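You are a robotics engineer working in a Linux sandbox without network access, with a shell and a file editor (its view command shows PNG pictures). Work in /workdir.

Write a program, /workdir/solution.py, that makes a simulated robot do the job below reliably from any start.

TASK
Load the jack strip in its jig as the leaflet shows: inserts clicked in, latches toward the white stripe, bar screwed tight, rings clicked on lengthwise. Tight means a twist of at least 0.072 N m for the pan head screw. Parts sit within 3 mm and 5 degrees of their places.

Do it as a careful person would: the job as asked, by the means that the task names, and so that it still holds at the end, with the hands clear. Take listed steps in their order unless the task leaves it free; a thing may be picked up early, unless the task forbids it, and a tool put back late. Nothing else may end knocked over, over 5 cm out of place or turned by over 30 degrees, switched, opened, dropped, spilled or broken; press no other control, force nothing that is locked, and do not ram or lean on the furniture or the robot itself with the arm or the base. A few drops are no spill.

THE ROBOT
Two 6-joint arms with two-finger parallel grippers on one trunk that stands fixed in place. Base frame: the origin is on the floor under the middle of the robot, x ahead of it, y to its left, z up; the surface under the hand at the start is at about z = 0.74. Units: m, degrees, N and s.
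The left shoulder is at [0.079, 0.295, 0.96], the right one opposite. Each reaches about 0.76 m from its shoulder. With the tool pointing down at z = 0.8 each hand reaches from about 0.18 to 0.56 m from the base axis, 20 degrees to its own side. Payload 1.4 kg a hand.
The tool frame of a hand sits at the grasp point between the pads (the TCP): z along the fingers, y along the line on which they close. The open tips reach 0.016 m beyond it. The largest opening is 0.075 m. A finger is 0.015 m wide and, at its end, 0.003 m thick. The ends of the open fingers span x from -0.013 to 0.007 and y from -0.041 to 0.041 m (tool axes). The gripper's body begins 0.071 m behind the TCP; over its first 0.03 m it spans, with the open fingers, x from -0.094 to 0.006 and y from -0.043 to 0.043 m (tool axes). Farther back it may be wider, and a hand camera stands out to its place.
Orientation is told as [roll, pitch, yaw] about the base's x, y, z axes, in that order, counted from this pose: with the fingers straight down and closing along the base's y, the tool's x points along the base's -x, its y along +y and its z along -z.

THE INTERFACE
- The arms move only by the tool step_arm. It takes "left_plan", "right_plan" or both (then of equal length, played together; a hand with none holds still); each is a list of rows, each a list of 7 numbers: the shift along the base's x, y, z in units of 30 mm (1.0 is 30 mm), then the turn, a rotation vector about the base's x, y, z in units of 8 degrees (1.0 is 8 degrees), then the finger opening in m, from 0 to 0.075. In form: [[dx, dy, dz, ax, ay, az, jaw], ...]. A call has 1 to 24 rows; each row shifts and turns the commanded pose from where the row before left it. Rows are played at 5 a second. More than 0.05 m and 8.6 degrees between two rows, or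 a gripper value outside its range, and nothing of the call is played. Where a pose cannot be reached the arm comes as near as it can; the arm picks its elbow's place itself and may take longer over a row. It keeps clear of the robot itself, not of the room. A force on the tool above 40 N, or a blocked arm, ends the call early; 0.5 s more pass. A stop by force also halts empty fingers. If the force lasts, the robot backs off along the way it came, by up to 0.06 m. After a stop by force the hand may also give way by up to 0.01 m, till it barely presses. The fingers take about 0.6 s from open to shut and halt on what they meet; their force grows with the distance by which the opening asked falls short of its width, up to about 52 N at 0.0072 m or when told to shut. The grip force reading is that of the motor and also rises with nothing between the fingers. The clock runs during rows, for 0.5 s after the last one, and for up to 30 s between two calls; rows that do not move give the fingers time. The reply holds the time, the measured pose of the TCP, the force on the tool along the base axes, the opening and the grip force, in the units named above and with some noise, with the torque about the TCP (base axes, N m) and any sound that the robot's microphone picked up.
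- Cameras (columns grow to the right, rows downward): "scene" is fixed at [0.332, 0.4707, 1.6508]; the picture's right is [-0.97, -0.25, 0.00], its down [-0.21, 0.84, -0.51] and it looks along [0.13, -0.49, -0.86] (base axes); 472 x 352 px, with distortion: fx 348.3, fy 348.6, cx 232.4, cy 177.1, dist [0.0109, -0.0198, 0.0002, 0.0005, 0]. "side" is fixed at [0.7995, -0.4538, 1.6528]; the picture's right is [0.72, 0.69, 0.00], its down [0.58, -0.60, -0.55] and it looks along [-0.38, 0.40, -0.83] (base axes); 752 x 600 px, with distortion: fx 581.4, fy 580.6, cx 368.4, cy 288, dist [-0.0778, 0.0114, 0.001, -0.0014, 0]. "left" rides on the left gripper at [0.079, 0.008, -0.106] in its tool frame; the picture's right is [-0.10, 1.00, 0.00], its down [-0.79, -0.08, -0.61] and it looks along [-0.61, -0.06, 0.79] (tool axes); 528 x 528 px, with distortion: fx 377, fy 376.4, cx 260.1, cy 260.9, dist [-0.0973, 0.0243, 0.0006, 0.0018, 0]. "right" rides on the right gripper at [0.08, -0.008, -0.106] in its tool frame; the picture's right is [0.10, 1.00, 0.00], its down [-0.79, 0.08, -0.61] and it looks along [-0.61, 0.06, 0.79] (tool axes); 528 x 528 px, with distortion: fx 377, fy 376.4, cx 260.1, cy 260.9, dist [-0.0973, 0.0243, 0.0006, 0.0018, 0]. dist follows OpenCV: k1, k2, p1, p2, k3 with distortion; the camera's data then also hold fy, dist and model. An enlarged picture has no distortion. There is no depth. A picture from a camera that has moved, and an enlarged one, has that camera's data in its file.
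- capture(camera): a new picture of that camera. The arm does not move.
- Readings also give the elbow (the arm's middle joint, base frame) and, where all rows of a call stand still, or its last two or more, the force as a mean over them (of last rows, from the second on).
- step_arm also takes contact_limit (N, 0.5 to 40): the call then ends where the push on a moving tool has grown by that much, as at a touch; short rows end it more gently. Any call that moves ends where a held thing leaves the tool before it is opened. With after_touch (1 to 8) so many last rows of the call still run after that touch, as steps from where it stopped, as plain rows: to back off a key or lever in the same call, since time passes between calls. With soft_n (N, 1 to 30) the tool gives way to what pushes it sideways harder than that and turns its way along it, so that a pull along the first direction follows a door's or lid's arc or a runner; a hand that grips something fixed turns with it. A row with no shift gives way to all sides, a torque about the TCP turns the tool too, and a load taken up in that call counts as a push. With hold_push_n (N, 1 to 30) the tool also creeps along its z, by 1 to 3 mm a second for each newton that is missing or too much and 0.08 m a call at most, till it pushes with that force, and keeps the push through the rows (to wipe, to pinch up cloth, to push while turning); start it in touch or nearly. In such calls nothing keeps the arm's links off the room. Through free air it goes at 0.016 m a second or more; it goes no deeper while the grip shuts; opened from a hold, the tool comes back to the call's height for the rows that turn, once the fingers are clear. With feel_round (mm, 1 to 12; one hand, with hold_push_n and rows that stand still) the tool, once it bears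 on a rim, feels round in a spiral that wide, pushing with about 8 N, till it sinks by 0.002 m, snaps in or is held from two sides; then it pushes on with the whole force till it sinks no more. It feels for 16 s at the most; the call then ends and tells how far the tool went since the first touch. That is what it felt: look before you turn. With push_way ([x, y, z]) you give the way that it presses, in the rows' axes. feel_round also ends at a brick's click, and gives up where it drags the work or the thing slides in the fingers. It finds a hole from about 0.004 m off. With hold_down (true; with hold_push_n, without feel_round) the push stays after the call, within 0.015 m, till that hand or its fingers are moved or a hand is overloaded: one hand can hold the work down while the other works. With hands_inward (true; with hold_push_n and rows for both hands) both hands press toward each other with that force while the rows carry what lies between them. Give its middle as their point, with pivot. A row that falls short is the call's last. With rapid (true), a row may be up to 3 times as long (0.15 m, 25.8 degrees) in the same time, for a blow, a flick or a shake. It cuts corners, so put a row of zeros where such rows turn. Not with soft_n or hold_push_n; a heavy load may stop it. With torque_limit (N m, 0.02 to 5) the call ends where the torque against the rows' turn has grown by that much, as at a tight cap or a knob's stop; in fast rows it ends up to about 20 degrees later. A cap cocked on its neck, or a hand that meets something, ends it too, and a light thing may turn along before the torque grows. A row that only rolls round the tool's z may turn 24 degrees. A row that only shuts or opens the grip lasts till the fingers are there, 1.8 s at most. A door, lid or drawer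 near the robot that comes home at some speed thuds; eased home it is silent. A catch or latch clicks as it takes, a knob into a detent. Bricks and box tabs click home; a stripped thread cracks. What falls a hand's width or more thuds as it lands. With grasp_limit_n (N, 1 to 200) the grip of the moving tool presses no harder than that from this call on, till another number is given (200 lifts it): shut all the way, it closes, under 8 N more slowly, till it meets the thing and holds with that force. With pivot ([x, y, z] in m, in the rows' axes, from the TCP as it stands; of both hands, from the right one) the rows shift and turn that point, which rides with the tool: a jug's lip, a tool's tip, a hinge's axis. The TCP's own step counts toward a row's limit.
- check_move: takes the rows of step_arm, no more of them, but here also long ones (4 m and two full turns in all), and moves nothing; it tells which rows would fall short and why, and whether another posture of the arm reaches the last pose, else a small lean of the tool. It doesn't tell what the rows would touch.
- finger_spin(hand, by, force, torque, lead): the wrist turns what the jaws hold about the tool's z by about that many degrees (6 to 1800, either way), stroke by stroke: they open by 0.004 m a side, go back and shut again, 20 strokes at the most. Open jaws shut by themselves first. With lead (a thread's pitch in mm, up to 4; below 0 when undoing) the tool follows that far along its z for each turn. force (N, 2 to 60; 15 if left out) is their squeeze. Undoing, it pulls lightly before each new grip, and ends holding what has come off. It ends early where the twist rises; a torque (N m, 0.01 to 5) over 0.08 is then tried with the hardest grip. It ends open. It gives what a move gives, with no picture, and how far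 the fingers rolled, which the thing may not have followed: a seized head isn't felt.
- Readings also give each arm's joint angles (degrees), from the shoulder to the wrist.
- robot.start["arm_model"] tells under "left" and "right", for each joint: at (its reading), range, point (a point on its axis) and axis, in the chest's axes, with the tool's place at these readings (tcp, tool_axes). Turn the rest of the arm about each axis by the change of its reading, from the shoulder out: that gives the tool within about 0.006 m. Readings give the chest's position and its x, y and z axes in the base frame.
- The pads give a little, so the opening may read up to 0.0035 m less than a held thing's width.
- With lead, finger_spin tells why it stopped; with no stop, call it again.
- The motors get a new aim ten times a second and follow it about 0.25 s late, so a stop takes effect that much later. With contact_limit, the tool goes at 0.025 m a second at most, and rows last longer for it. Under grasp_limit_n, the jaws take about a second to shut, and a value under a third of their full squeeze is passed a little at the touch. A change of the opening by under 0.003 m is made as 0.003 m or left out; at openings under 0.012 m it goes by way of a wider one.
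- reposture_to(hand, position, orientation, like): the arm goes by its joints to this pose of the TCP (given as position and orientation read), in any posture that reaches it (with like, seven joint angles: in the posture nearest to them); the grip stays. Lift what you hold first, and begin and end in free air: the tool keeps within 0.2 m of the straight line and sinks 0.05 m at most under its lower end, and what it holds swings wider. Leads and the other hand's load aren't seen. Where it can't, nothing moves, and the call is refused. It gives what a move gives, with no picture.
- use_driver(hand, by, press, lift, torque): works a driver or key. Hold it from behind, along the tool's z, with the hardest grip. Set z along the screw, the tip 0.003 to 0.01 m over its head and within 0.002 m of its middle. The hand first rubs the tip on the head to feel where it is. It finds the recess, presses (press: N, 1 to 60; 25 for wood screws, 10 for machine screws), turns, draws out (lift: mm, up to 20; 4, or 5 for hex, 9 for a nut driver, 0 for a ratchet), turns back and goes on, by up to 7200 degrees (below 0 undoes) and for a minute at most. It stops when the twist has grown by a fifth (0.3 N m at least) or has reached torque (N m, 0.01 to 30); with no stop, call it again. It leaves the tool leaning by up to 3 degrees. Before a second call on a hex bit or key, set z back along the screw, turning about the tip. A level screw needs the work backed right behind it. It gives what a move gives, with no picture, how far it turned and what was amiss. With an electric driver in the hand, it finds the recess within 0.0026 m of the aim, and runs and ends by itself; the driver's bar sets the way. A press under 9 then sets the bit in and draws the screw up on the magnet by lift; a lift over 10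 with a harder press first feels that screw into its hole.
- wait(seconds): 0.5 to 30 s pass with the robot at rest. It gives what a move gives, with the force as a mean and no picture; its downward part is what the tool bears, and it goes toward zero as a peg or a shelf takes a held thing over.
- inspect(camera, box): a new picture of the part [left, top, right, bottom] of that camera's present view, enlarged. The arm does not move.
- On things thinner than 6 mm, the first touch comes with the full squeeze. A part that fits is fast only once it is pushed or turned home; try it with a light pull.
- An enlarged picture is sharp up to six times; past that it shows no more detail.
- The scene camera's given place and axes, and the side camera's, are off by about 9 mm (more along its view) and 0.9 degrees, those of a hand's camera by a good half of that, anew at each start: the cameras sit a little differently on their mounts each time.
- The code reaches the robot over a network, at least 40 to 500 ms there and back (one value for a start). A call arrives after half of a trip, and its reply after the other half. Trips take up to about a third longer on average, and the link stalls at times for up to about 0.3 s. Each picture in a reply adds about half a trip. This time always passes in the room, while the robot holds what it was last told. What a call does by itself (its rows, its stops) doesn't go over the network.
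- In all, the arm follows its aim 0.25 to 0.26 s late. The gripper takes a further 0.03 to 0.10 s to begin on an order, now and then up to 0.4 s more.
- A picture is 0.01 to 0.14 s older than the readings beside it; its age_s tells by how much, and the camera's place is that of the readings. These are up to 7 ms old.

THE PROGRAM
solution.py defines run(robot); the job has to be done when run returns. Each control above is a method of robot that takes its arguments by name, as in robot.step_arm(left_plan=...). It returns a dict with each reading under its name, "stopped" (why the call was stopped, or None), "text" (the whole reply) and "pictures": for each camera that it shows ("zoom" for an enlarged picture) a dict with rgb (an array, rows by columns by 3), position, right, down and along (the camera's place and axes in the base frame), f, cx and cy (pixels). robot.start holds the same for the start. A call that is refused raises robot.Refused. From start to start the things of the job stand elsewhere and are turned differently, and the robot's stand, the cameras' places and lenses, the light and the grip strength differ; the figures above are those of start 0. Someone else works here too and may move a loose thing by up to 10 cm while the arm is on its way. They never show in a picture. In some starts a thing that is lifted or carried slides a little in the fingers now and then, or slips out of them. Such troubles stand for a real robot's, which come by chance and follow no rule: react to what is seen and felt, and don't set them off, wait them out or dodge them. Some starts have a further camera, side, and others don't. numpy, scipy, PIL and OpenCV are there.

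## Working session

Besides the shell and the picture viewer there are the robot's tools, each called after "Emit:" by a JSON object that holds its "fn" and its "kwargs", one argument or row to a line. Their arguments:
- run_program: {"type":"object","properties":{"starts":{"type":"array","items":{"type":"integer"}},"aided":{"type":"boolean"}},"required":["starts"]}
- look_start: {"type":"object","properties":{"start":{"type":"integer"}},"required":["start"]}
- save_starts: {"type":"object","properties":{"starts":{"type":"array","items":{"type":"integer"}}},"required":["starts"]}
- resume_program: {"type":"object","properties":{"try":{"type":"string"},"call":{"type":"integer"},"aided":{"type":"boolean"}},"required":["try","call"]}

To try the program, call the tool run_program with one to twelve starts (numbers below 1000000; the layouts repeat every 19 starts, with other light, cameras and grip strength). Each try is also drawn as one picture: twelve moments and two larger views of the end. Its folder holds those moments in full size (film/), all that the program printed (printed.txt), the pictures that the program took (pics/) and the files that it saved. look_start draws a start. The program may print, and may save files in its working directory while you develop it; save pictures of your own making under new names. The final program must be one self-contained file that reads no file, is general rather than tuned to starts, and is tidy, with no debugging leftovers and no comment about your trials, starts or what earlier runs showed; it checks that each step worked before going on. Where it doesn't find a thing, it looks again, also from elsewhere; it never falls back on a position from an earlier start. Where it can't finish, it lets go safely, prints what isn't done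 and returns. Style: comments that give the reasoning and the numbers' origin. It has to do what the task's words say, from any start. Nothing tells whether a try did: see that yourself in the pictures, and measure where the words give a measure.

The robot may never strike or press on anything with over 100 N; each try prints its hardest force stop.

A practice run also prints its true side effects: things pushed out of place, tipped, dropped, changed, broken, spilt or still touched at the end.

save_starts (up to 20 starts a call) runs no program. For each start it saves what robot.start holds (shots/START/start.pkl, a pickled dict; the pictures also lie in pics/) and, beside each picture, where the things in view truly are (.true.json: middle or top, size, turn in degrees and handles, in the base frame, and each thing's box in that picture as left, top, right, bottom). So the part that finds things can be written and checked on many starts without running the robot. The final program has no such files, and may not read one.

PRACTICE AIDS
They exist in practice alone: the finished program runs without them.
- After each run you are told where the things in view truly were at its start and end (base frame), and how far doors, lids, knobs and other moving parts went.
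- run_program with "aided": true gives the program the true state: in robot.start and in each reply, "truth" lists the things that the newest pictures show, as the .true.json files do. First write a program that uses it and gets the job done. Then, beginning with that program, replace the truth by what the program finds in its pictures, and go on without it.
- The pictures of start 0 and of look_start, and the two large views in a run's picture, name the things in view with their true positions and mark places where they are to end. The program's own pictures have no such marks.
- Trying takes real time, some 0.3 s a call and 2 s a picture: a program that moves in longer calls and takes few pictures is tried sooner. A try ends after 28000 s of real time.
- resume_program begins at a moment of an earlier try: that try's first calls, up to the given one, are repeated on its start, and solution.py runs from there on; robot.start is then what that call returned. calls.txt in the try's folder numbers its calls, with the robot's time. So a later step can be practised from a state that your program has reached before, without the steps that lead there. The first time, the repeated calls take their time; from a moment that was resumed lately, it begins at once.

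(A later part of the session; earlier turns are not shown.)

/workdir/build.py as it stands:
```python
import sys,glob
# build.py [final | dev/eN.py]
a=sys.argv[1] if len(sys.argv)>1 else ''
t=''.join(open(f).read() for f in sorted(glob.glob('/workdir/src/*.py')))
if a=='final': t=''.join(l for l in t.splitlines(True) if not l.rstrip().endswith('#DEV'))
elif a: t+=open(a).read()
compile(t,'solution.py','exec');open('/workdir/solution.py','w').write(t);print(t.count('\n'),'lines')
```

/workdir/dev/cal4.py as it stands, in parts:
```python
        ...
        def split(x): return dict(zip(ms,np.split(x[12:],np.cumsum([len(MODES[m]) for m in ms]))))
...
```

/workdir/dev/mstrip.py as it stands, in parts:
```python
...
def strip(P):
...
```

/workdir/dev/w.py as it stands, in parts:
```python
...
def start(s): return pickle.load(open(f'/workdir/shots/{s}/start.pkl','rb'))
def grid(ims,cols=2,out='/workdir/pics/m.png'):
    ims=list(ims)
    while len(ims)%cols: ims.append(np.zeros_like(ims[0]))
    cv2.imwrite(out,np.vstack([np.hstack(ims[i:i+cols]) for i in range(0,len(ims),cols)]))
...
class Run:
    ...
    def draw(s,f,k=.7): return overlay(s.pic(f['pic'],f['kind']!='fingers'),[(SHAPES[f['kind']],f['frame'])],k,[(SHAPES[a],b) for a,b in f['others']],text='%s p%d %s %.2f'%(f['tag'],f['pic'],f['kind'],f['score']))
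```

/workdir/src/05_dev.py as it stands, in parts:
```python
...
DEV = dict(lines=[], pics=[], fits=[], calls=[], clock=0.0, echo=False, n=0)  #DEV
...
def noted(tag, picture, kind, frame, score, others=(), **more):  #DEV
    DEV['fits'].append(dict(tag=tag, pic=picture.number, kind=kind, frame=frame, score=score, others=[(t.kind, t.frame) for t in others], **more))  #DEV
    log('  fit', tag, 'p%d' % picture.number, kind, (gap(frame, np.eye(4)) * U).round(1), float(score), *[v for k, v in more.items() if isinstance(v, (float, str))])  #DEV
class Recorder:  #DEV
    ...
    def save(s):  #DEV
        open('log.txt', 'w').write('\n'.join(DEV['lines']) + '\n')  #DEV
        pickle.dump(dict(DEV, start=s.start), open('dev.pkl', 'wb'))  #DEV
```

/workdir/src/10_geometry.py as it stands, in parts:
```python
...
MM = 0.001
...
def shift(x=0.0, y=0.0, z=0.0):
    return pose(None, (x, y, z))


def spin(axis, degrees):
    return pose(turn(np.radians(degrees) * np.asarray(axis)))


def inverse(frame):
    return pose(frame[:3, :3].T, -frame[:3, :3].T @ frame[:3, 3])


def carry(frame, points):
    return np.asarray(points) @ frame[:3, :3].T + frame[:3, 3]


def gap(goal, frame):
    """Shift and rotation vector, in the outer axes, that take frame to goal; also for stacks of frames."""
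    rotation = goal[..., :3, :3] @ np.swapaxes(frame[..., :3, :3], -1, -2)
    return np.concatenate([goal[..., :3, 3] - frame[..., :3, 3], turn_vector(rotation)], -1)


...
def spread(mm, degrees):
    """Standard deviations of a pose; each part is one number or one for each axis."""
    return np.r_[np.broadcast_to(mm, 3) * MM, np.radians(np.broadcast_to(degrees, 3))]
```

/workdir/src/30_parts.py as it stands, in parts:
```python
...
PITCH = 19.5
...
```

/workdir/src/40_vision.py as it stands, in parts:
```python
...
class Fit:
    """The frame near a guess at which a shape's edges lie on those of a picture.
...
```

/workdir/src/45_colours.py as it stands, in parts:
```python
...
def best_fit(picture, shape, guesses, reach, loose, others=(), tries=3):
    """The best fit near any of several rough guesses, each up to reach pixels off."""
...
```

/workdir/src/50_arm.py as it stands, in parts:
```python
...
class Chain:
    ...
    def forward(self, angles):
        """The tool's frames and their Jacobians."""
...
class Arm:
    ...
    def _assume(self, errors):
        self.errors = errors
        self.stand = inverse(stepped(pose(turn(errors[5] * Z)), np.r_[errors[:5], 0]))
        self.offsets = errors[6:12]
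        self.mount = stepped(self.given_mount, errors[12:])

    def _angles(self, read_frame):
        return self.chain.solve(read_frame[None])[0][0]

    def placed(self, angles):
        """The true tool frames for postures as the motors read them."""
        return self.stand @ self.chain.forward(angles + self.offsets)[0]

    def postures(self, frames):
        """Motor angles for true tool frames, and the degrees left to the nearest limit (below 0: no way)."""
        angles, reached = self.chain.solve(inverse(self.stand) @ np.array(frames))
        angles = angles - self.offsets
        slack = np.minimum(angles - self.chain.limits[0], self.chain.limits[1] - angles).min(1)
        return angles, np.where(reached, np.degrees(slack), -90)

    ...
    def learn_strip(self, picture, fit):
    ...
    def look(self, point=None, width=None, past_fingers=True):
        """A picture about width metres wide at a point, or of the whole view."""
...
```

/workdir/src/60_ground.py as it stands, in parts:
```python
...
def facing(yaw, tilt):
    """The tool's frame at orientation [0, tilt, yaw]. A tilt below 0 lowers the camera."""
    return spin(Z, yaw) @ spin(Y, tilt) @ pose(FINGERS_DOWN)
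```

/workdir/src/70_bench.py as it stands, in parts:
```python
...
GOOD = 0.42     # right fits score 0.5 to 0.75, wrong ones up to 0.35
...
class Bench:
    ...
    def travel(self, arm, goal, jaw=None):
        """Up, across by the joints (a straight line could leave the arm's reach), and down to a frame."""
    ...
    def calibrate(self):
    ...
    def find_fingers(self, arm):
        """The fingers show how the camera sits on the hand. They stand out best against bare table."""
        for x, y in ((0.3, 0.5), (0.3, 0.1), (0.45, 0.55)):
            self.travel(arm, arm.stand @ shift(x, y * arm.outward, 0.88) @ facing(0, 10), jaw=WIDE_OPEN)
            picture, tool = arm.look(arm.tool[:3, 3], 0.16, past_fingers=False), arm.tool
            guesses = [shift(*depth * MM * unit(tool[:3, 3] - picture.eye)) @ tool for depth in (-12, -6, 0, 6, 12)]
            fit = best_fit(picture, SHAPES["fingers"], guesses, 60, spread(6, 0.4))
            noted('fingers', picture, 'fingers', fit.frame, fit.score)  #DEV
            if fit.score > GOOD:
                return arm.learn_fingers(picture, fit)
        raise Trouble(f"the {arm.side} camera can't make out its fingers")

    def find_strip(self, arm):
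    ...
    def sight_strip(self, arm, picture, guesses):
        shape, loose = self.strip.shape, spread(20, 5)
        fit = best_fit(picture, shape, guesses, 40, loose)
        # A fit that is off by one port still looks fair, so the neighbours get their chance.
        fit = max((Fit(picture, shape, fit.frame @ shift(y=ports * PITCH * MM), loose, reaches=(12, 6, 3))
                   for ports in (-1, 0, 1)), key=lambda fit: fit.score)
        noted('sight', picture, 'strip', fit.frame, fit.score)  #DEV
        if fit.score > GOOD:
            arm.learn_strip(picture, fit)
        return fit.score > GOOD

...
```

Emit:
{"fn": "run_program", "kwargs": {
  "starts": [25,26]
}}

```text
start 25: the program ran to its end; ended at 165 s after 95 calls; force stops 0; side effects: none; picture: runs/007_start25/film.png
truly, at the start (base frame, m): cable support bar middle [0.559, 0.192, 0.746], turned -20.0 degrees; blue data jack middle [0.55, 0.316, 0.755], turned -82.0 degrees; yellow phone jack middle [0.584, -0.161, 0.755], turned -83.0 degrees; white coax coupler middle [0.399, 0.301, 0.757], turned -111.0 degrees; blue data jack middle [0.395, -0.273, 0.755], turned 11.0 degrees; green fiber coupler middle [0.425, -0.336, 0.756], turned -117.0 degrees; red alarm jack middle [0.45, 0.278, 0.755], turned 63.0 degrees; blue data jack middle [0.501, 0.316, 0.755], turned -121.0 degrees; white coax coupler middle [0.663, -0.201, 0.757], turned -53.0 degrees; yellow phone jack middle [0.482, -0.323, 0.755], turned -1.0 degrees; green fiber coupler middle [0.519, -0.217, 0.756], turned -127.0 degrees; pan head screw middle [0.6, 0.36, 0.757], turned -90.0 degrees; orange cable ring middle [0.6, -0.245, 0.762], turned 0.0 degrees; pan head screw middle [0.6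, 0.31, 0.757], turned -90.0 degrees; orange cable ring middle [0.6, -0.295, 0.762], turned 0.0 degrees; cross screwdriver middle [0.489, -0.413, 0.755], turned -15.0 degrees
truly, at the end (base frame, m): cable support bar middle [0.559, 0.192, 0.746], turned -20.0 degrees; blue data jack middle [0.55, 0.316, 0.755], turned -82.0 degrees; yellow phone jack middle [0.584, -0.161, 0.755], turned -83.0 degrees; white coax coupler middle [0.399, 0.301, 0.757], turned -111.0 degrees; blue data jack middle [0.395, -0.273, 0.755], turned 11.0 degrees; green fiber coupler middle [0.425, -0.336, 0.756], turned -117.0 degrees; red alarm jack middle [0.45, 0.278, 0.755], turned 63.0 degrees; blue data jack middle [0.501, 0.316, 0.755], turned -121.0 degrees; white coax coupler middle [0.663, -0.201, 0.757], turned -53.0 degrees; yellow phone jack middle [0.482, -0.323, 0.755], turned -1.0 degrees; green fiber coupler middle [0.519, -0.217, 0.756], turned -127.0 degrees; pan head screw middle [0.6, 0.36, 0.757], turned -90.0 degrees; orange cable ring middle [0.6, -0.245, 0.762], turned 0.0 degrees; pan head screw middle [0.6, 0.31, 0.757], turned -90.0 degrees; orange cable ring middle [0.6, -0.295, 0.762], turned 0.0 degrees; cross screwdriver middle [0.489, -0.413, 0.755], turned -15.0 degrees
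16 [('blue', 617.0, 274.0, -169, (0.6)), ('green', 491.0, 218.0, 54, (3.6)), ('green', 587.0, 338.0, 63, (2.3)), ('yellow', 532.0, 324.0, -182, (0.9)), ('yellow', 426.0, 165.0, -262, (2.2)), ('holder', 415.0, 273.0, -270, 0.0), ('ring', 413.0, 298.0, 89, 0.0), ('ring', 414.0, 248.0, 90, 0.0), ('white', 347.0, 203.0, -233, (5.4)), ('blue', 496.0, 315.0, -121, (2.9)), ('red', 447.0, 279.0, 63, (0.7)), ('white', 188.0, 68.0, 0, (0.0)), ('bar', 549.0, 197.0, -200, 0.0), ('blue', 551.0, 319.0, -82, (1.3)), ('screw', 389.0, 310.0, -4, 0.0)]

start 26: the program ran to its end; ended at 146 s after 80 calls; force stops 0; side effects: none; picture: runs/007_start26/film.png
truly, at the start (base frame, m): cable support bar middle [0.518, 0.228, 0.746], turned -6.0 degrees; blue data jack middle [0.404, 0.278, 0.755], turned -77.0 degrees; yellow phone jack middle [0.424, -0.221, 0.755], turned -89.0 degrees; white coax coupler middle [0.468, 0.374, 0.757], turned -93.0 degrees; blue data jack middle [0.343, -0.273, 0.755], turned 4.0 degrees; green fiber coupler middle [0.412, -0.359, 0.756], turned -107.0 degrees; red alarm jack middle [0.535, 0.284, 0.755], turned 110.0 degrees; blue data jack middle [0.415, 0.354, 0.755], turned -76.0 degrees; white coax coupler middle [0.536, -0.221, 0.757], turned -56.0 degrees; yellow phone jack middle [0.492, -0.253, 0.755], turned 20.0 degrees; green fiber coupler middle [0.657, -0.201, 0.756], turned -102.0 degrees; pan head screw middle [0.6, 0.36, 0.757], turned -90.0 degrees; orange cable ring middle [0.6, -0.245, 0.762], turned 0.0 degrees; pan head screw middle [0.6, 0.31, 0.757], turned -90.0 degrees; orange cable ring middle [0.6, -0.295, 0.762], turned 0.0 degrees; cross screwdriver middle [0.651, -0.432, 0.755], turned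 19.0 degrees
truly, at the end (base frame, m): cable support bar middle [0.518, 0.228, 0.746], turned -6.0 degrees; blue data jack middle [0.404, 0.278, 0.755], turned -77.0 degrees; yellow phone jack middle [0.424, -0.221, 0.755], turned -89.0 degrees; white coax coupler middle [0.468, 0.374, 0.757], turned -93.0 degrees; blue data jack middle [0.343, -0.273, 0.755], turned 4.0 degrees; green fiber coupler middle [0.412, -0.359, 0.756], turned -107.0 degrees; red alarm jack middle [0.535, 0.284, 0.755], turned 110.0 degrees; blue data jack middle [0.415, 0.354, 0.755], turned -76.0 degrees; white coax coupler middle [0.536, -0.221, 0.757], turned -56.0 degrees; yellow phone jack middle [0.492, -0.253, 0.755], turned 20.0 degrees; green fiber coupler middle [0.657, -0.201, 0.756], turned -102.0 degrees; pan head screw middle [0.6, 0.36, 0.757], turned -90.0 degrees; orange cable ring middle [0.6, -0.245, 0.762], turned 0.0 degrees; pan head screw middle [0.6, 0.31, 0.757], turned -90.0 degrees; orange cable ring middle [0.6, -0.295, 0.762], turned 0.0 degrees; jack strip middle [0.505, 0.0, 0.784], turned -90.0 degrees
18 [('blue', 339.0, -275.0, 4, (1.7)), ('green', 409.0, -360.0, -108, (1.8)), ('yellow', 486.0, -254.0, 20, (0.4)), ('yellow', 420.0, -223.0, -88, (1.7)), ('holder', 585.0, -270.0, -270, 0.0), ('ring', 586.0, -247.0, -270, 0.0), ('ring', 586.0, -295.0, 88, 0.0), ('white', 531.0, -223.0, -56, (5.7)), ('white', 189.0, -51.0, 0, (0.0)), ('green', 653.0, -203.0, -101, (2.8)), ('blue', 412.0, 355.0, -76, (1.6)), ('blue', 400.0, 279.0, -78, (1.2)), ('red', 529.0, 284.0, -250, (1.6)), ('bar', 512.0, 229.0, -186, 0.0), ('holder', 597.0, 337.0, 90, 0.0), ('screw', 597.0, 362.0, 90, 0.0), ('screw', 597.0, 312.0, 89, 0.0)]
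```

```bash
cd /workdir && grep -v "  mv\|travel" runs/007_start25/log.txt | cut -c1-170 | head -32; grep "calib\|sight\|fingers" runs/007_start26/log.txt | cut -c1-170; grep "adopt\|scan" runs/007_start26/log.txt | cut -c1-170; cd dev; python3 - <<'E'
from w import *
R=Run('007_start25');grid([R.draw(f,.58) for f in R.fits if f['tag'] in('sight',)][:10],5)
E
```

```text
   7.7 c4   fit fingers p0 fingers [ 291.3  497.4  104.4    0.3 -170.4   -0.1] 0.49
   7.7 c4 calib left 0 [  0.   0. 768.   0.   0.   0.] [0. 0. 0. 0. 0. 0.] [ -5.98   0.93 -10.08  -0.    -0.13  -0.01] worst 2.00
  14.8 c8   fit sight p2 strip [506.3 -14.    7.2  -1.   -1.   -1.6] 0.64
  14.8 c8 calib left 1 [498.98  -7.07 771.09  -0.01   0.    -1.73] [ 0.    0.07  0.05  1.3  -0.04 -0.14] [ -6.     0.92 -10.09  -0.01  -0.12  -0.01] worst 2.00
  22.4 c11   fit sight p3 strip [ 2.4  1.9 -0.6 -0.6 -1.1  0.1] 0.61
  22.4 c11 calib left 2 [497.2   -2.03 770.77  -0.09   0.14   0.06] [ 0.   -0.03  0.07  2.02  0.25  1.68] [ -6.     1.27 -10.07   0.18  -0.12  -0.01] worst 2.00
  26.6 c13   fit sight p4 strip [ 0.3 -1.2 -0.2  0.   0.1 -0.2] 0.67
  26.6 c13 calib left 3 [497.11  -1.87 771.9    0.01   0.14  -0.41] [ 0.   -0.11 -0.08  2.28  0.34  1.25] [ -5.99   1.44 -10.04   0.27  -0.12  -0.04] worst 2.00
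  31.7 c15   fit sight p5 strip [ 0.7  3.7 -0.2  0.1  0.   0.3] 0.67
  31.7 c15 calib left 4 [496.2    1.26 772.38   0.38   0.24  -0.18] [ 0.   -0.27 -0.    2.57  0.6   1.41] [ -5.85   1.39 -10.22   0.23  -0.03   0.01] worst 2.90
  36.5 c17   fit sight p6 strip [-0.8  0.9 -0.7 -0.5 -0.1  0.1] 0.66
  36.5 c17 calib left 5 [495.92   1.14 772.52   0.24   0.26   0.08] [ 0.   -0.27 -0.07  2.63  0.51  1.65] [ -5.47   1.28 -10.17   0.18  -0.07  -0.01] worst 2.20
  46.9 c21   fit fingers p7 fingers [ 297.4 -500.2  114.7   -0.2 -170.4    0.1] 0.57
  46.9 c21 calib right 0 [  0.   0. 768.   0.   0.   0.] [0. 0. 0. 0. 0. 0.] [-1.74  1.08  2.77 -0.01  0.   -0.01] worst 0.60
  54.1 c25   fit sight p9 strip [501.2 -16.1  -6.    3.2   1.9 177.9] 0.47
  54.1 c25 calib right 1 [516.03  -6.57 768.46   0.     0.03 177.8 ] [ 0.   -0.03 -0.03 -2.22  0.56 -0.05] [-1.69  1.08  2.81 -0.01 -0.03 -0.01] worst 0.60
  61.7 c28   fit sight p10 strip [ 0.9 -2.6 -2.4  0.6 -1.7  0.1] 0.48
  61.7 c28 calib right 2 [517.13  -0.62 768.41   0.05   0.2  179.65] [ 0.   -0.16  0.09 -2.7   0.   -1.71] [-1.91  0.97  2.82  0.02  0.   -0.22] worst 1.40
  65.9 c30   fit sight p11 strip [-0.  -0.7  0.1  0.1  0.2  0.1] 0.43
  65.9 c30 calib right 3 [516.85  -0.67 768.33  -0.04   0.18 179.76] [ 0.   -0.16  0.09 -2.64  0.04 -1.8 ] [-1.91  0.86  2.83 -0.07  0.01 -0.17] worst 1.60
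  71.5 c32   fit sight p12 strip [ 3.3 -2.3  3.  -0.4 -0.1  0. ] 0.46
  71.5 c32 calib right 4 [514.16   2.09 767.46   0.34   0.55 180.37] [ 0.   -0.01  0.05 -2.54 -0.46 -2.22] [-1.81  0.39  3.12 -0.33 -0.11 -0.16] worst 2.50
  74.0 c34   fit sight p13 strip [-1.1  2.2  0.8 -0.1 -0.2 -0.1] 0.43
  74.0 c34 calib right 5 [514.83   1.93 766.86   0.42   0.51 180.14] [ 0.    0.07  0.11 -2.73 -0.46 -2.01] [-1.61  0.54  3.12 -0.24 -0.15 -0.17] worst 2.70
  79.7 c36 scan p14
  79.7 c37   fit adopt p15 blue [112.  274.7 -29.    0.3  -0.1 -79.1] 0.66 0.65
  79.7 c37   fit latch p15 blue [112.  274.7 -29.    0.3  -0.1 -79.1] 0.58
  79.7 c38   fit adopt p16 green [-13.1 218.  -30.8  -0.2  -0.2 143.5] 0.62 0.86
  79.7 c38   fit latch p16 green [-13.1 218.  -30.8  -0.2  -0.2 143.5] 3.56
  79.7 c39   fit adopt p17 green [ 82.8 337.3 -27.7   0.2  -0.  153.1] 0.60 0.62
  79.7 c39   fit latch p17 green [ 82.8 337.3 -27.7   0.2  -0.  153.1] 2.28
  79.7 c40   fit adopt p18 yellow [ 27.1 324.5 -27.8   0.4  -0.1 -91.7] 0.64 0.67
   7.6 c4   fit fingers p0 fingers [ 302.9  496.1  109.1    1.2 -170.3    0.7] 0.55
   7.6 c4 calib left 0 [  0.   0. 768.   0.   0.   0.] [0. 0. 0. 0. 0. 0.] [ 3.68  1.24 -2.83 -0.01  0.02 -0.01] worst 0.70
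  14.8 c8   fit sight p2 strip [496.5   7.4  -9.4  -0.7   3.5   0.7] 0.61
  14.8 c8 calib left 1 [519.52   8.68 768.34  -0.05   0.08   0.42] [ 0.   -0.03 -0.03 -2.13  2.53 -1.07] [ 3.82  1.18 -2.73 -0.06 -0.06  0.01] worst 1.30
  22.1 c11   fit sight p3 strip [ 0.9 -1.4  0.5 -0.1  0.1 -0.1] 0.55
  22.1 c11 calib left 2 [521.12   7.36 768.03  -0.11   0.01   0.03] [ 0.    0.08 -0.05 -2.35  2.63 -1.32] [ 3.71  1.53 -2.76  0.1  -0.02  0.09] worst 1.30
  26.1 c13   fit sight p4 strip [-1.2 -0.9 -0.4  0.   0.  -0.1] 0.61
  26.1 c13 calib left 3 [521.65   6.48 767.56  -0.16  -0.07   0.07] [ 0.    0.17 -0.09 -2.52  2.6  -1.3 ] [ 3.7   1.36 -2.77  0.02 -0.02  0.04] worst 1.30
  31.1 c15   fit sight p5 strip [-0.7  2.9 -1.2  0.3 -0.1  0.3] 0.63
  31.1 c15 calib left 4 [520.16   8.55 767.62   0.06   0.14   0.62] [ 0.    0.07 -0.08 -2.24  2.7  -0.7 ] [ 3.64  1.25 -3.03 -0.08  0.12  0.17] worst 1.70
  35.6 c17   fit sight p6 strip [-0.6 -0.4 -0.1 -0.2 -0.   0.1] 0.61
  35.6 c17 calib left 5 [520.45   8.04 767.98  -0.04   0.09   0.77] [ 0.    0.07 -0.13 -2.26  2.67 -0.53] [ 3.7   1.22 -3.   -0.11  0.09  0.21] worst 1.80
  45.6 c21   fit fingers p7 fingers [ 301.6 -497.   108.3   -0.5 -170.7    0. ] 0.56
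  45.6 c21 calib right 0 [  0.   0. 768.   0.   0.   0.] [0. 0. 0. 0. 0. 0.] [ 3.86 -1.36 -3.13  0.01  0.02  0.01] worst 0.80
  52.7 c25   fit sight p9 strip [511.5   5.    9.2   1.   -2.2  -2.1] 0.62
  52.7 c25 calib right 1 [496.19  -2.52 770.18  -0.01  -0.03  -1.99] [ 0.    0.07  0.06  2.11 -0.84  0.14] [ 3.8  -1.37 -3.18  0.    0.05  0.01] worst 0.80
  60.0 c28   fit sight p10 strip [-2.7  3.8 -0.1  0.4  1.3 -0.1] 0.64
  60.0 c28 calib right 2 [498.74   2.18 770.72   0.11  -0.    -0.75] [ 0.    0.02  0.06  1.32 -0.75 -1.23] [ 2.64 -1.52 -4.05 -0.05  0.66 -0.03] worst 1.60
  64.1 c30   fit sight p11 strip [-0.   1.8  0.1  0.   0.1  0.2] 0.62
  64.1 c30 calib right 3 [498.99   1.97 771.    -0.06  -0.08  -0.17] [ 0.   -0.04  0.11  1.36 -0.61 -1.83] [ 2.64 -1.68 -4.04 -0.15  0.66  0.02] worst 1.70
  69.1 c32   fit sight p12 strip [ 1.9 -2.4 -1.5 -0.4  0.1 -0.2] 0.63
  69.1 c32 calib right 4 [497.22  -1.05 771.53  -0.48   0.14   0.13] [ 0.   -0.24  0.11  1.87 -0.39 -2.2 ] [ 2.61 -1.93 -4.23 -0.28  0.79  0.02] worst 2.00
  73.7 c34   fit sight p13 strip [-0.  -0.6 -0.3  0.3  0.  -0. ] 0.63
  73.7 c34 calib right 5 [497.    -1.2  771.79  -0.41   0.15   0.08] [ 0.   -0.29  0.12  1.92 -0.42 -2.19] [ 2.8  -1.89 -4.18 -0.27  0.75  0.06] worst 1.90
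  79.6 c36 scan p14
  79.6 c37   fit adopt p15 blue [-166.  -275.7  -31.2    0.2    0.4   94. ] 0.68 0.56
  79.6 c38   fit adopt p16 blue [-166.7 -275.5  -29.3   -0.     0.3   94. ] 0.66 0.00
  79.6 c38   fit adopt p16 blue [-165.6 -275.8    4.1 -122.1 -132.2   -0.1] 0.28 0.00
  79.6 c39   fit adopt p17 green [ -97.  -359.8  -30.    -0.2   -0.   -17.5] 0.55 0.74
  79.6 c40   fit adopt p18 yellow [ -19.3 -254.9  -30.3    0.2    0.3  110.2] 0.64 0.67
  79.6 c41   fit adopt p19 yellow [ -85.5 -223.2  -30.6   -0.1    0.4    1.7] 0.67 0.58
  79.6 c42   fit adopt p20 holder [  79.9 -269.7  -14.    -0.7    0.  -179.6] 0.56 0.50
  79.6 c42   fit adopt p20 ring [  80.7 -246.7  -13.7   -0.7    0.  -179.9] 0.71 0.82
  79.6 c42   fit adopt p20 ring [  80.9 -295.3  -13.6    0.7    0.2  178.3] 0.67 0.81
  79.6 c43   fit adopt p21 white [  25.  -223.2  -31.3   -0.2   -0.    34.4] 0.60 0.69
  79.6 c44   fit adopt p22 white [-316.2  -51.5  -24.3    0.     0.    90.4] 0.65 0.96
  88.6 c46 scan p23
  88.6 c47   fit adopt p24 green [ 147.2 -202.8  -31.1   -0.    -0.1  -10.8] 0.60 0.84
  88.6 c48   fit adopt p25 screw [ 106.5 -455.5  -18.3   38.3  -88.5 -107.4] 0.11 0.00
  88.6 c48   fit adopt p25 screw [ 107.6 -451.2  -23.9  -46.5  173.9    0. ] 0.09 0.00
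  92.2 c50 scan p26
  92.2 c51   fit adopt p27 screw [ 191.  -419.5  -26.9   45.4   81.4   98.8] 0.25 0.37
  92.2 c51   fit adopt p27 screw [ 204.4 -411.6  -16.1  -90.  -155.9    0. ] 0.08 0.31
  92.2 c52   fit adopt p28 screw [  44.8 -221.4  -25.1   54.4   70.8   85.9] 0.41 0.35
  92.2 c52   fit adopt p28 screw [  41.7 -221.3  -25.5  -22.8 -178.6   -0. ] 0.45 0.29
  97.3 c54 scan p29
 101.2 c56 scan p30
 110.2 c59 scan p31
 120.2 c63 scan p32
 120.2 c64   fit adopt p33 blue [-94.2 355.2 -29.3   0.3   0.4  13.7] 0.70 0.64
 120.2 c65   fit adopt p34 blue [-105.4  279.   -29.4    0.2    0.4   12.3] 0.65 0.59
 120.2 c66   fit adopt p35 red [  24.4  284.3  -29.8   -0.3    0.5 -160.4] 0.70 0.71
 120.2 c67   fit adopt p36 bar [  6.5 228.6 -29.7  -0.1   0.4 -96. ] 0.54 0.93
 125.1 c69 scan p37
 125.1 c70   fit adopt p38 screw [ 99.8 323.4 -25.8  63.2  57.7  70. ] 0.17 0.00
 125.1 c70   fit adopt p38 screw [  95.4  324.   -27.5   89.8 -156.    -0. ] 0.20 0.00
 128.1 c72 scan p39
 128.1 c73   fit adopt p40 holder [ 92.3 337.4 -12.1  -0.4   0.1 179.9] 0.70 0.70
 128.1 c73   fit adopt p40 ring [ 87.4 355.  -19.6   0.2  -0.2 -90. ] 0.34 0.00
 128.1 c73   fit adopt p40 screw [ 92.2 362.   -7.9  -0.4   0.1 180. ] 0.55 0.52
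 128.1 c73   fit adopt p40 ring [ 85.8 311.2 -17.9   0.2  -0.2 -90.1] 0.31 0.00
 128.1 c73   fit adopt p40 screw [ 91.9 312.4  -7.8  -0.4   0.1 179.4] 0.50 0.52
 133.0 c75 scan p41
 137.6 c77 scan p42
 146.0 c80 scan p43
```

View /workdir/pics/m.png

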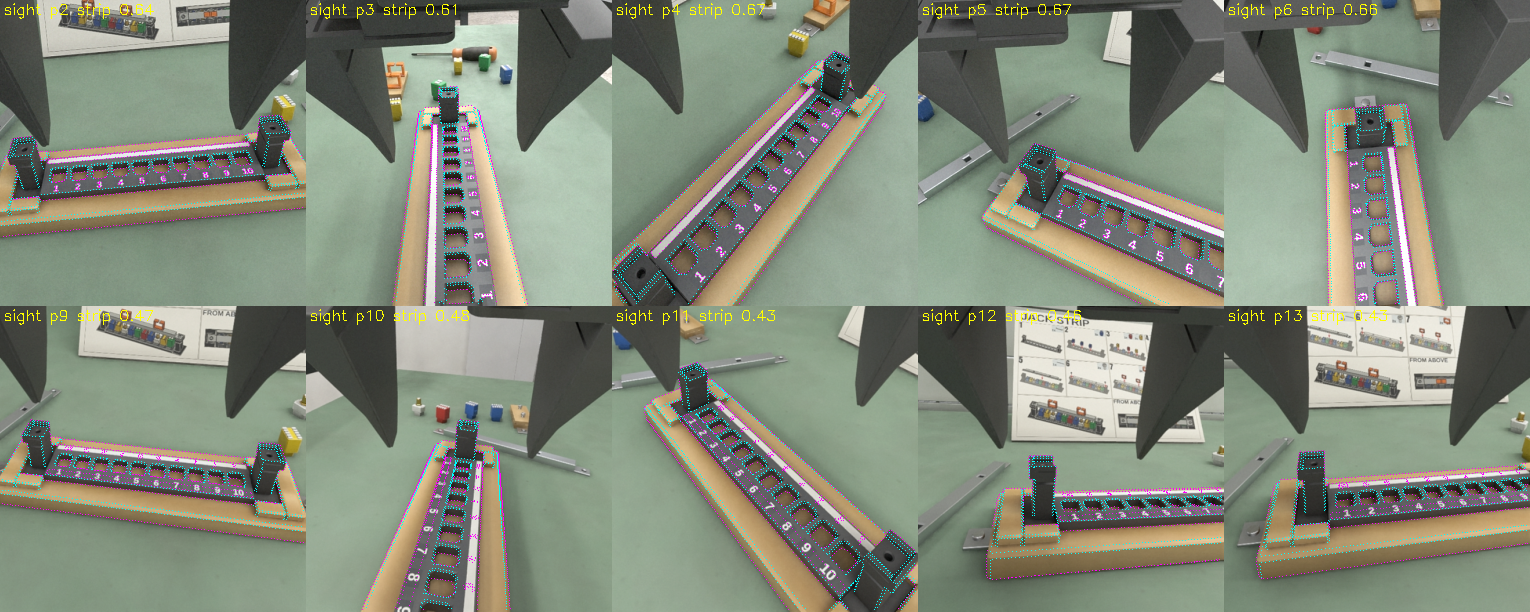

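```bash
cd /workdir && cat > ed.py <<'E'
def sub(f,a,b,n=1):
    import glob
    f=glob.glob('/workdir/src/%s*'%f)[0] if len(f)<4 else f
    s=open(f).read();assert a in s,('missing',a);assert n!=1 or s.count(a)==1,('multiple',a);open(f,'w').write(s.replace(a,b))
def between(f,a,b,new):
    import glob
    f=glob.glob('/workdir/src/%s*'%f)[0]
    s=open(f).read();i=s.index(a);j=s.index(b,i+1) if b else len(s);open(f,'w').write(s[:i]+new+s[j:])
E
python3 - <<'E'
from ed import *
sub('70','''        # A fit that is off by one port still looks fair, so the neighbours get their chance.
        fit = max((Fit(picture, shape, fit.frame @ shift(y=ports * PITCH * MM), loose, reaches=(12, 6, 3))
                   for ports in (-1, 0, 1)), key=lambda fit: fit.score)
''','''        # A fit that is off by one port or by half a turn still looks fair, so those rivals get their chance.
        rivals = [fit.frame @ spin(Z, yaw) @ shift(y=ports * PITCH * MM)
                  for yaw in ((0,) if arm.sightings else (0, 180)) for ports in (-1, 0, 1)]
        fit = max((Fit(picture, shape, rival, loose, reaches=(12, 6, 3)) for rival in rivals), key=lambda fit: fit.score)
''')
sub('70','''        if fit.score > GOOD:
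            arm.learn_strip(picture, fit)
        return fit.score > GOOD
''','''        if fit.score > 0.5:
            arm.learn_strip(picture, fit)
        return fit.score > 0.5
''')
E
cat > dev/e6.py <<'E'
def run(robot):
    robot=Recorder(robot);rng=np.random.default_rng(int(robot.start['left_position'][0]*1e4))
    try:
        b=Bench(robot);b.calibrate();DEV['wide']=[]
        for arm in b.arms[::-1]:
            for n in range(20):
                for k in range(300):
                    c=np.array([rng.uniform(-.38,.12),arm.outward*rng.uniform(-.05,.5),rng.uniform(.13,.36)]);t=np.array([0,arm.outward*rng.uniform(0,.08),0]);d=t-c
                    if not .17<np.linalg.norm(d)<.5: continue
                    F=facing(rng.uniform(-130,130),rng.uniform(-50,15))@spin(X,rng.uniform(-12,12));F=shift(*(c-F[:3,:3]@arm.mount[:3,3]))@F
                    v=carry(inverse(F@arm.mount),t);v=v/v[2]
                    if abs(v[0])<.4 and -.5<v[1]<-.1 and F[2,3]>.075 and arm.postures([F])[1][0]>6 and F[0,3]>-.28: break
                else: continue
                b.travel(arm,F);p=arm.look(t,.2);f=best_fit(p,b.strip.shape,[np.eye(4)],30,spread(20,5))
                f=max((Fit(p,b.strip.shape,f.frame@shift(y=k*.0195),spread(20,5),reaches=(12,6,3)) for k in(-1,0,1)),key=lambda f:f.score)
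                noted('wide',p,'strip',f.frame,f.score)
                DEV['wide'].append(dict(h=arm.side,q=arm._angles(arm.reading),T=inverse(p.camera)@f.frame,W=f.weight,score=f.score,errors=arm.errors,fing=arm.finger_sighting,sightings=arm.sightings))
    finally: robot.save()
E
python3 build.py dev/e6.py
```

```text
1141 lines
```

Emit:
{"fn": "run_program", "kwargs": {
  "starts": [25,27,28]
}}

```text
start 25: the program ran to its end; ended at 326 s after 128 calls; force stops 0; side effects: none; picture: runs/008_start25/film.png
truly, at the start (base frame, m): cable support bar middle [0.559, 0.192, 0.746], turned -20.0 degrees; blue data jack middle [0.55, 0.316, 0.755], turned -82.0 degrees; yellow phone jack middle [0.584, -0.161, 0.755], turned -83.0 degrees; white coax coupler middle [0.399, 0.301, 0.757], turned -111.0 degrees; blue data jack middle [0.395, -0.273, 0.755], turned 11.0 degrees; green fiber coupler middle [0.425, -0.336, 0.756], turned -117.0 degrees; red alarm jack middle [0.45, 0.278, 0.755], turned 63.0 degrees; blue data jack middle [0.501, 0.316, 0.755], turned -121.0 degrees; white coax coupler middle [0.663, -0.201, 0.757], turned -53.0 degrees; yellow phone jack middle [0.482, -0.323, 0.755], turned -1.0 degrees; green fiber coupler middle [0.519, -0.217, 0.756], turned -127.0 degrees; pan head screw middle [0.6, 0.36, 0.757], turned -90.0 degrees; orange cable ring middle [0.6, -0.245, 0.762], turned 0.0 degrees; pan head screw middle [0.6, 0.31, 0.757], turned -90.0 degrees; orange cable ring middle [0.6, -0.295, 0.762], turned 0.0 degrees; cross screwdriver middle [0.489, -0.413, 0.755], turned -15.0 degrees
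truly, at the end (base frame, m): cable support bar middle [0.559, 0.192, 0.746], turned -20.0 degrees; blue data jack middle [0.55, 0.316, 0.755], turned -82.0 degrees; yellow phone jack middle [0.584, -0.161, 0.755], turned -83.0 degrees; white coax coupler middle [0.399, 0.301, 0.757], turned -111.0 degrees; blue data jack middle [0.395, -0.273, 0.755], turned 11.0 degrees; green fiber coupler middle [0.425, -0.336, 0.756], turned -117.0 degrees; red alarm jack middle [0.45, 0.278, 0.755], turned 63.0 degrees; blue data jack middle [0.501, 0.316, 0.755], turned -121.0 degrees; white coax coupler middle [0.663, -0.201, 0.757], turned -53.0 degrees; yellow phone jack middle [0.482, -0.323, 0.755], turned -1.0 degrees; green fiber coupler middle [0.519, -0.217, 0.756], turned -127.0 degrees; pan head screw middle [0.6, 0.36, 0.757], turned -90.0 degrees; orange cable ring middle [0.6, -0.245, 0.762], turned 0.0 degrees; pan head screw middle [0.6, 0.31, 0.757], turned -90.0 degrees; orange cable ring middle [0.6, -0.295, 0.762], turned 0.0 degrees; jack strip middle [0.505, 0.0, 0.784], turned -90.0 degrees

start 27: the program ran to its end; ended at 313 s after 124 calls; force stops 0; side effects: none; picture: runs/008_start27/film.png
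truly, at the start (base frame, m): cable support bar middle [0.528, 0.209, 0.746], turned -7.0 degrees; blue data jack middle [0.366, 0.177, 0.755], turned -77.0 degrees; yellow phone jack middle [0.597, -0.125, 0.755], turned -57.0 degrees; white coax coupler middle [0.533, 0.35, 0.757], turned -103.0 degrees; blue data jack middle [0.355, -0.296, 0.755], turned 16.0 degrees; green fiber coupler middle [0.441, -0.35, 0.756], turned -95.0 degrees; red alarm jack middle [0.548, 0.313, 0.755], turned 88.0 degrees; blue data jack middle [0.358, 0.279, 0.755], turned -91.0 degrees; white coax coupler middle [0.41, -0.109, 0.757], turned -56.0 degrees; yellow phone jack middle [0.509, -0.242, 0.755], turned 4.0 degrees; green fiber coupler middle [0.548, -0.247, 0.756], turned -76.0 degrees; pan head screw middle [0.6, 0.36, 0.757], turned -90.0 degrees; orange cable ring middle [0.6, -0.245, 0.762], turned 0.0 degrees; pan head screw middle [0.6, 0.31, 0.757], turned -90.0 degrees; orange cable ring middle [0.6, -0.295, 0.762], turned 0.0 degrees; cross screwdriver middle [0.675, -0.417, 0.755], turned 8.0 degrees
truly, at the end (base frame, m): cable support bar middle [0.528, 0.209, 0.746], turned -7.0 degrees; blue data jack middle [0.366, 0.177, 0.755], turned -77.0 degrees; yellow phone jack middle [0.597, -0.125, 0.755], turned -57.0 degrees; white coax coupler middle [0.533, 0.35, 0.757], turned -103.0 degrees; blue data jack middle [0.355, -0.296, 0.755], turned 16.0 degrees; green fiber coupler middle [0.441, -0.35, 0.756], turned -95.0 degrees; red alarm jack middle [0.548, 0.313, 0.755], turned 88.0 degrees; blue data jack middle [0.358, 0.279, 0.755], turned -91.0 degrees; white coax coupler middle [0.41, -0.109, 0.757], turned -56.0 degrees; yellow phone jack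 middle [0.509, -0.242, 0.755], turned 4.0 degrees; green fiber coupler middle [0.548, -0.247, 0.756], turned -76.0 degrees; pan head screw middle [0.6, 0.36, 0.757], turned -90.0 degrees; orange cable ring middle [0.6, -0.245, 0.762], turned 0.0 degrees; pan head screw middle [0.6, 0.31, 0.757], turned -90.0 degrees; orange cable ring middle [0.6, -0.295, 0.762], turned 0.0 degrees; jack strip middle [0.505, 0.0, 0.784], turned -90.0 degrees

start 28: the program ran to its end; ended at 302 s after 123 calls; force stops 0; side effects: none; picture: runs/008_start28/film.png
truly, at the start (base frame, m): cable support bar middle [0.502, 0.221, 0.746], turned 6.0 degrees; blue data jack middle [0.4, 0.289, 0.755], turned -95.0 degrees; yellow phone jack middle [0.429, -0.263, 0.755], turned -85.0 degrees; white coax coupler middle [0.537, 0.318, 0.757], turned -55.0 degrees; blue data jack middle [0.344, -0.236, 0.755], turned -22.0 degrees; green fiber coupler middle [0.395, -0.321, 0.756], turned -105.0 degrees; red alarm jack middle [0.417, 0.164, 0.755], turned 72.0 degrees; blue data jack middle [0.459, 0.339, 0.755], turned -148.0 degrees; white coax coupler middle [0.526, -0.221, 0.757], turned -113.0 degrees; yellow phone jack middle [0.497, -0.367, 0.755], turned 26.0 degrees; green fiber coupler middle [0.458, -0.185, 0.756], turned -100.0 degrees; pan head screw middle [0.6, 0.36, 0.757], turned -90.0 degrees; orange cable ring middle [0.6, -0.245, 0.762], turned 0.0 degrees; pan head screw middle [0.6, 0.31, 0.757], turned -90.0 degrees; orange cable ring middle [0.6, -0.295, 0.762], turned 0.0 degrees; cross screwdriver middle [0.639, -0.414, 0.755], turned -3.0 degrees
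truly, at the end (base frame, m): cable support bar middle [0.502, 0.221, 0.746], turned 6.0 degrees; blue data jack middle [0.4, 0.289, 0.755], turned -95.0 degrees; yellow phone jack middle [0.429, -0.263, 0.755], turned -85.0 degrees; white coax coupler middle [0.537, 0.318, 0.757], turned -55.0 degrees; blue data jack middle [0.344, -0.236, 0.755], turned -22.0 degrees; green fiber coupler middle [0.395, -0.321, 0.756], turned -105.0 degrees; red alarm jack middle [0.417, 0.164, 0.755], turned 72.0 degrees; blue data jack middle [0.459, 0.339, 0.755], turned -148.0 degrees; white coax coupler middle [0.526, -0.221, 0.757], turned -113.0 degrees; yellow phone jack middle [0.497, -0.367, 0.755], turned 26.0 degrees; green fiber coupler middle [0.458, -0.185, 0.756], turned -100.0 degrees; pan head screw middle [0.6, 0.36, 0.757], turned -90.0 degrees; orange cable ring middle [0.6, -0.245, 0.762], turned 0.0 degrees; pan head screw middle [0.6, 0.31, 0.757], turned -90.0 degrees; orange cable ring middle [0.6, -0.295, 0.762], turned 0.0 degrees; jack strip middle [0.505, 0.0, 0.784], turned -90.0 degrees
```

```bash
cd /workdir/dev && cat > cal5.py <<'E'
from w import *
class Rb: pass
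A=[]
for s in(25,27,28):
    R=Run(f'008_start{s}');rb=Rb();rb.start=R.D['start']
    for h in('left','right'):
        a=Arm(rb,h);O=[o for o in R.D['wide'] if o['h']==h];sg=O[0]['sightings']
        q=np.array([x[0] for x in sg]+[o['q'] for o in O]);T=np.array([x[1] for x in sg]+[o['T'] for o in O]);ok=np.array([1]*len(sg)+[o['score']>.5 for o in O],bool)
        d=np.sign(np.diff(q,axis=0,prepend=q[:1]));d[len(sg)]=0
        a.q,a.T,a.d,a.fing,a.e0=q[ok],T[ok],d[ok],O[0]['fing'],O[0]['errors'];A.append(a)
        F,J=a.chain.forward(a.q);z=-J[:,2];hand=-(J[:,2]+np.cross(np.swapaxes(J[:,3:],1,2),(F[:,:3,:3]@[-.03,0,-.11])[:,None])[...,2])
        a.L=np.c_[z[:,1]-z[:,2],z[:,2]-z[:,3],hand[:,3],hand[:,4]]  # upper arm, forearm, hand horizontal lengths
        print(h,len(a.q),a.L.mean(0),a.L.std(0))
G=dict(sag=[.2]*7,fing=[.003]*3,scale=[.01],back=[.003]*6,gain=[.03]*6)
def errs(a,x,g):
    a._assume(x[:18]);q=a.q.copy();T=a.T.copy()
    if 'sag' in g:
        s=g['sag'];q[:,1]+=a.L[:,:3]@s[:3];q[:,2]+=a.L[:,1:3]@s[3:5];q[:,3]+=a.L[:,2]*s[5];q[:,4]+=a.L[:,3]*s[6]
    if 'back' in g:q+=a.d*g['back']
    if 'gain' in g:q+=(a.q-a.q.mean(0))*g['gain']
    if 'scale' in g:T[:,:3,3]*=1+g['scale']
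    return gap(a.placed(q)@a.mount@T,np.eye(4)),(a.mount@a.fing)[:3,3]-g.get('fing',0)
for mode in sys.argv[1:]:
    ms=[m for m in mode.split('+') if m in G];gs=np.concatenate([G[m] for m in ms]);D=Arm.DOUBTS.copy()
    if 'flat' in mode:D[3:5]=1e-4
    def parts(x): return x[:108].reshape(6,18),dict(zip(ms,np.split(x[108:],np.cumsum([len(G[m]) for m in ms]))))
    def f(x):
        X,g=parts(x);r=[x[108:]/gs]
        for a,y in zip(A,X):
            e,fg=errs(a,y,g);r+=[(e/spread(.8,.15)).ravel(),fg/.0004,(y-a.expected)/D]
        return np.concatenate(r)
    r=least_squares(f,np.r_[np.concatenate([a.e0 for a in A]),0*gs],loss='soft_l1',f_scale=2,max_nfev=12,x_scale='jac');X,g=parts(r.x)
    print(mode,round(r.cost),{k:v*dict(fing=1e3,scale=100,gain=100).get(k,57.3) for k,v in g.items()},'rms',np.vstack([errs(a,y,g)[0] for a,y in zip(A,X)]).std(0)*U)
for a,y in zip(A,X):print(y[:6]*U,y[6:12]*57.3,y[12:]*U,errs(a,y,g)[1]*1e3,errs(a,y,g)[0].std(0)*U)
E
python3 cal5.py fing fing+flat fing+scale fing+sag fing+gain fing+sag+flat+scale+back+gain fing+sag+scale+back fing+sag+flat+scale+back
```

```text
left 25 [0.1  0.25 0.03 0.  ] [0.09 0.01 0.02 0.01]
right 25 [0.1  0.25 0.02 0.  ] [0.1  0.   0.02 0.01]
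left 25 [0.1  0.25 0.03 0.  ] [0.08 0.01 0.02 0.01]
right 24 [0.09 0.25 0.03 0.  ] [0.1  0.01 0.02 0.01]
left 25 [0.09 0.25 0.03 0.  ] [0.09 0.   0.02 0.01]
right 25 [0.09 0.25 0.03 0.01] [0.1  0.01 0.02 0.01]
fing 498 {'fing': array([0.55, 0.12, 0.65])} rms [1.1  1.18 0.67 0.18 0.13 0.15]
fing+flat 778 {'fing': array([ 0.16,  0.16, -0.11])} rms [1.04 1.43 1.4  0.22 0.16 0.16]
fing+scale 454 {'fing': array([ 1.21,  0.06, -1.33]), 'scale': array([0.74])} rms [0.84 1.1  0.77 0.17 0.13 0.15]
fing+sag 395 {'fing': array([0.72, 0.15, 1.74]), 'sag': array([ 1.84, -0.53,  1.85,  1.96,  2.09,  1.04,  8.61])} rms [1.02 1.05 0.51 0.13 0.1  0.15]
fing+gain 375 {'fing': array([ 0.33,  0.12, -0.09]), 'gain': array([-0.42,  0.05, -0.63, -0.9 , -0.72, -0.03])} rms [0.9  1.03 0.57 0.14 0.1  0.14]
fing+sag+flat+scale+back+gain 592 {'fing': array([ 0.31,  0.11, -0.19]), 'sag': array([ 0.04, -0.24,  0.39, -0.16,  0.88, -0.49, -0.9 ]), 'scale': array([0.06]), 'back': array([-0.08, -0.04, -0.01, -0.01, -0.01, -0.02]), 'gain': array([ 0.02,  0.3 , -0.21, -0.47,  0.13, -0.  ])} rms [0.76 1.13 1.33 0.21 0.14 0.16]
fing+sag+scale+back 266 {'fing': array([ 1.06,  0.1 , -0.25]), 'sag': array([ 1.63,  0.6 ,  0.97,  0.07,  3.36, -0.46,  6.91]), 'scale': array([0.47]), 'back': array([-0.13, -0.03,  0.01, -0.  , -0.06, -0.04])} rms [0.72 0.77 0.48 0.13 0.09 0.13]
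fing+sag+flat+scale+back 600 {'fing': array([ 0.37,  0.12, -0.32]), 'sag': array([ 0.73, -0.27,  0.6 , -0.22,  1.23, -0.29, -2.03]), 'scale': array([0.09]), 'back': array([-0.09, -0.02, -0.02, -0.03, -0.02, -0.03])} rms [0.82 1.12 1.23 0.21 0.13 0.16]
[497.03   0.11 773.18   0.     0.     0.18] [-0.06 -0.28 -0.3   2.6   0.37  1.72] [ -4.52   1.56 -10.37   0.21  -0.28   0.02] [ 0.81  0.03 -0.17] [0.82 0.89 0.86 0.14 0.13 0.15]
[516.57  -1.6  769.71   0.     0.    -0.2 ] [-0.04 -0.36 -0.11 -2.32 -0.06 -2.02] [-1.36  0.65  3.02 -0.16 -0.2  -0.1 ] [-0.33 -0.15  0.26] [0.65 1.27 1.19 0.22 0.12 0.19]
[498.95  -1.15 773.85  -0.1    0.    -0.  ] [-0.12 -0.51 -0.    1.46 -1.05 -1.57] [-6.5  -0.52  9.9  -0.66 -0.12  0.02] [ 0.66 -0.04 -0.58] [0.95 0.99 1.6  0.26 0.13 0.15]
[493.8    0.83 773.9    0.     0.01  -0.92] [-0.05  0.4  -0.96  4.57  0.37  3.21] [-2.96 -5.77  1.47 -0.14  0.05 -0.42] [-0.3   0.38  0.33] [1.1  1.52 1.35 0.11 0.17 0.11]
[505.37  -1.55 772.21  -0.     0.    -0.15] [-0.1  -0.5  -0.05 -0.29 -1.14 -2.61] [ 7.06  2.36 -7.   -0.14 -0.42 -0.15] [ 0.16  0.15 -0.25] [0.77 1.   1.46 0.28 0.12 0.2 ]
[512.82  -4.76 769.11  -0.     0.    -0.54] [-0.06 -0.21 -0.03 -0.97  1.64  1.23] [-6.8  -2.62  5.11  0.29 -0.39  0.18] [-0.38 -0.41  0.08] [0.49 0.91 0.63 0.15 0.09 0.11]
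```

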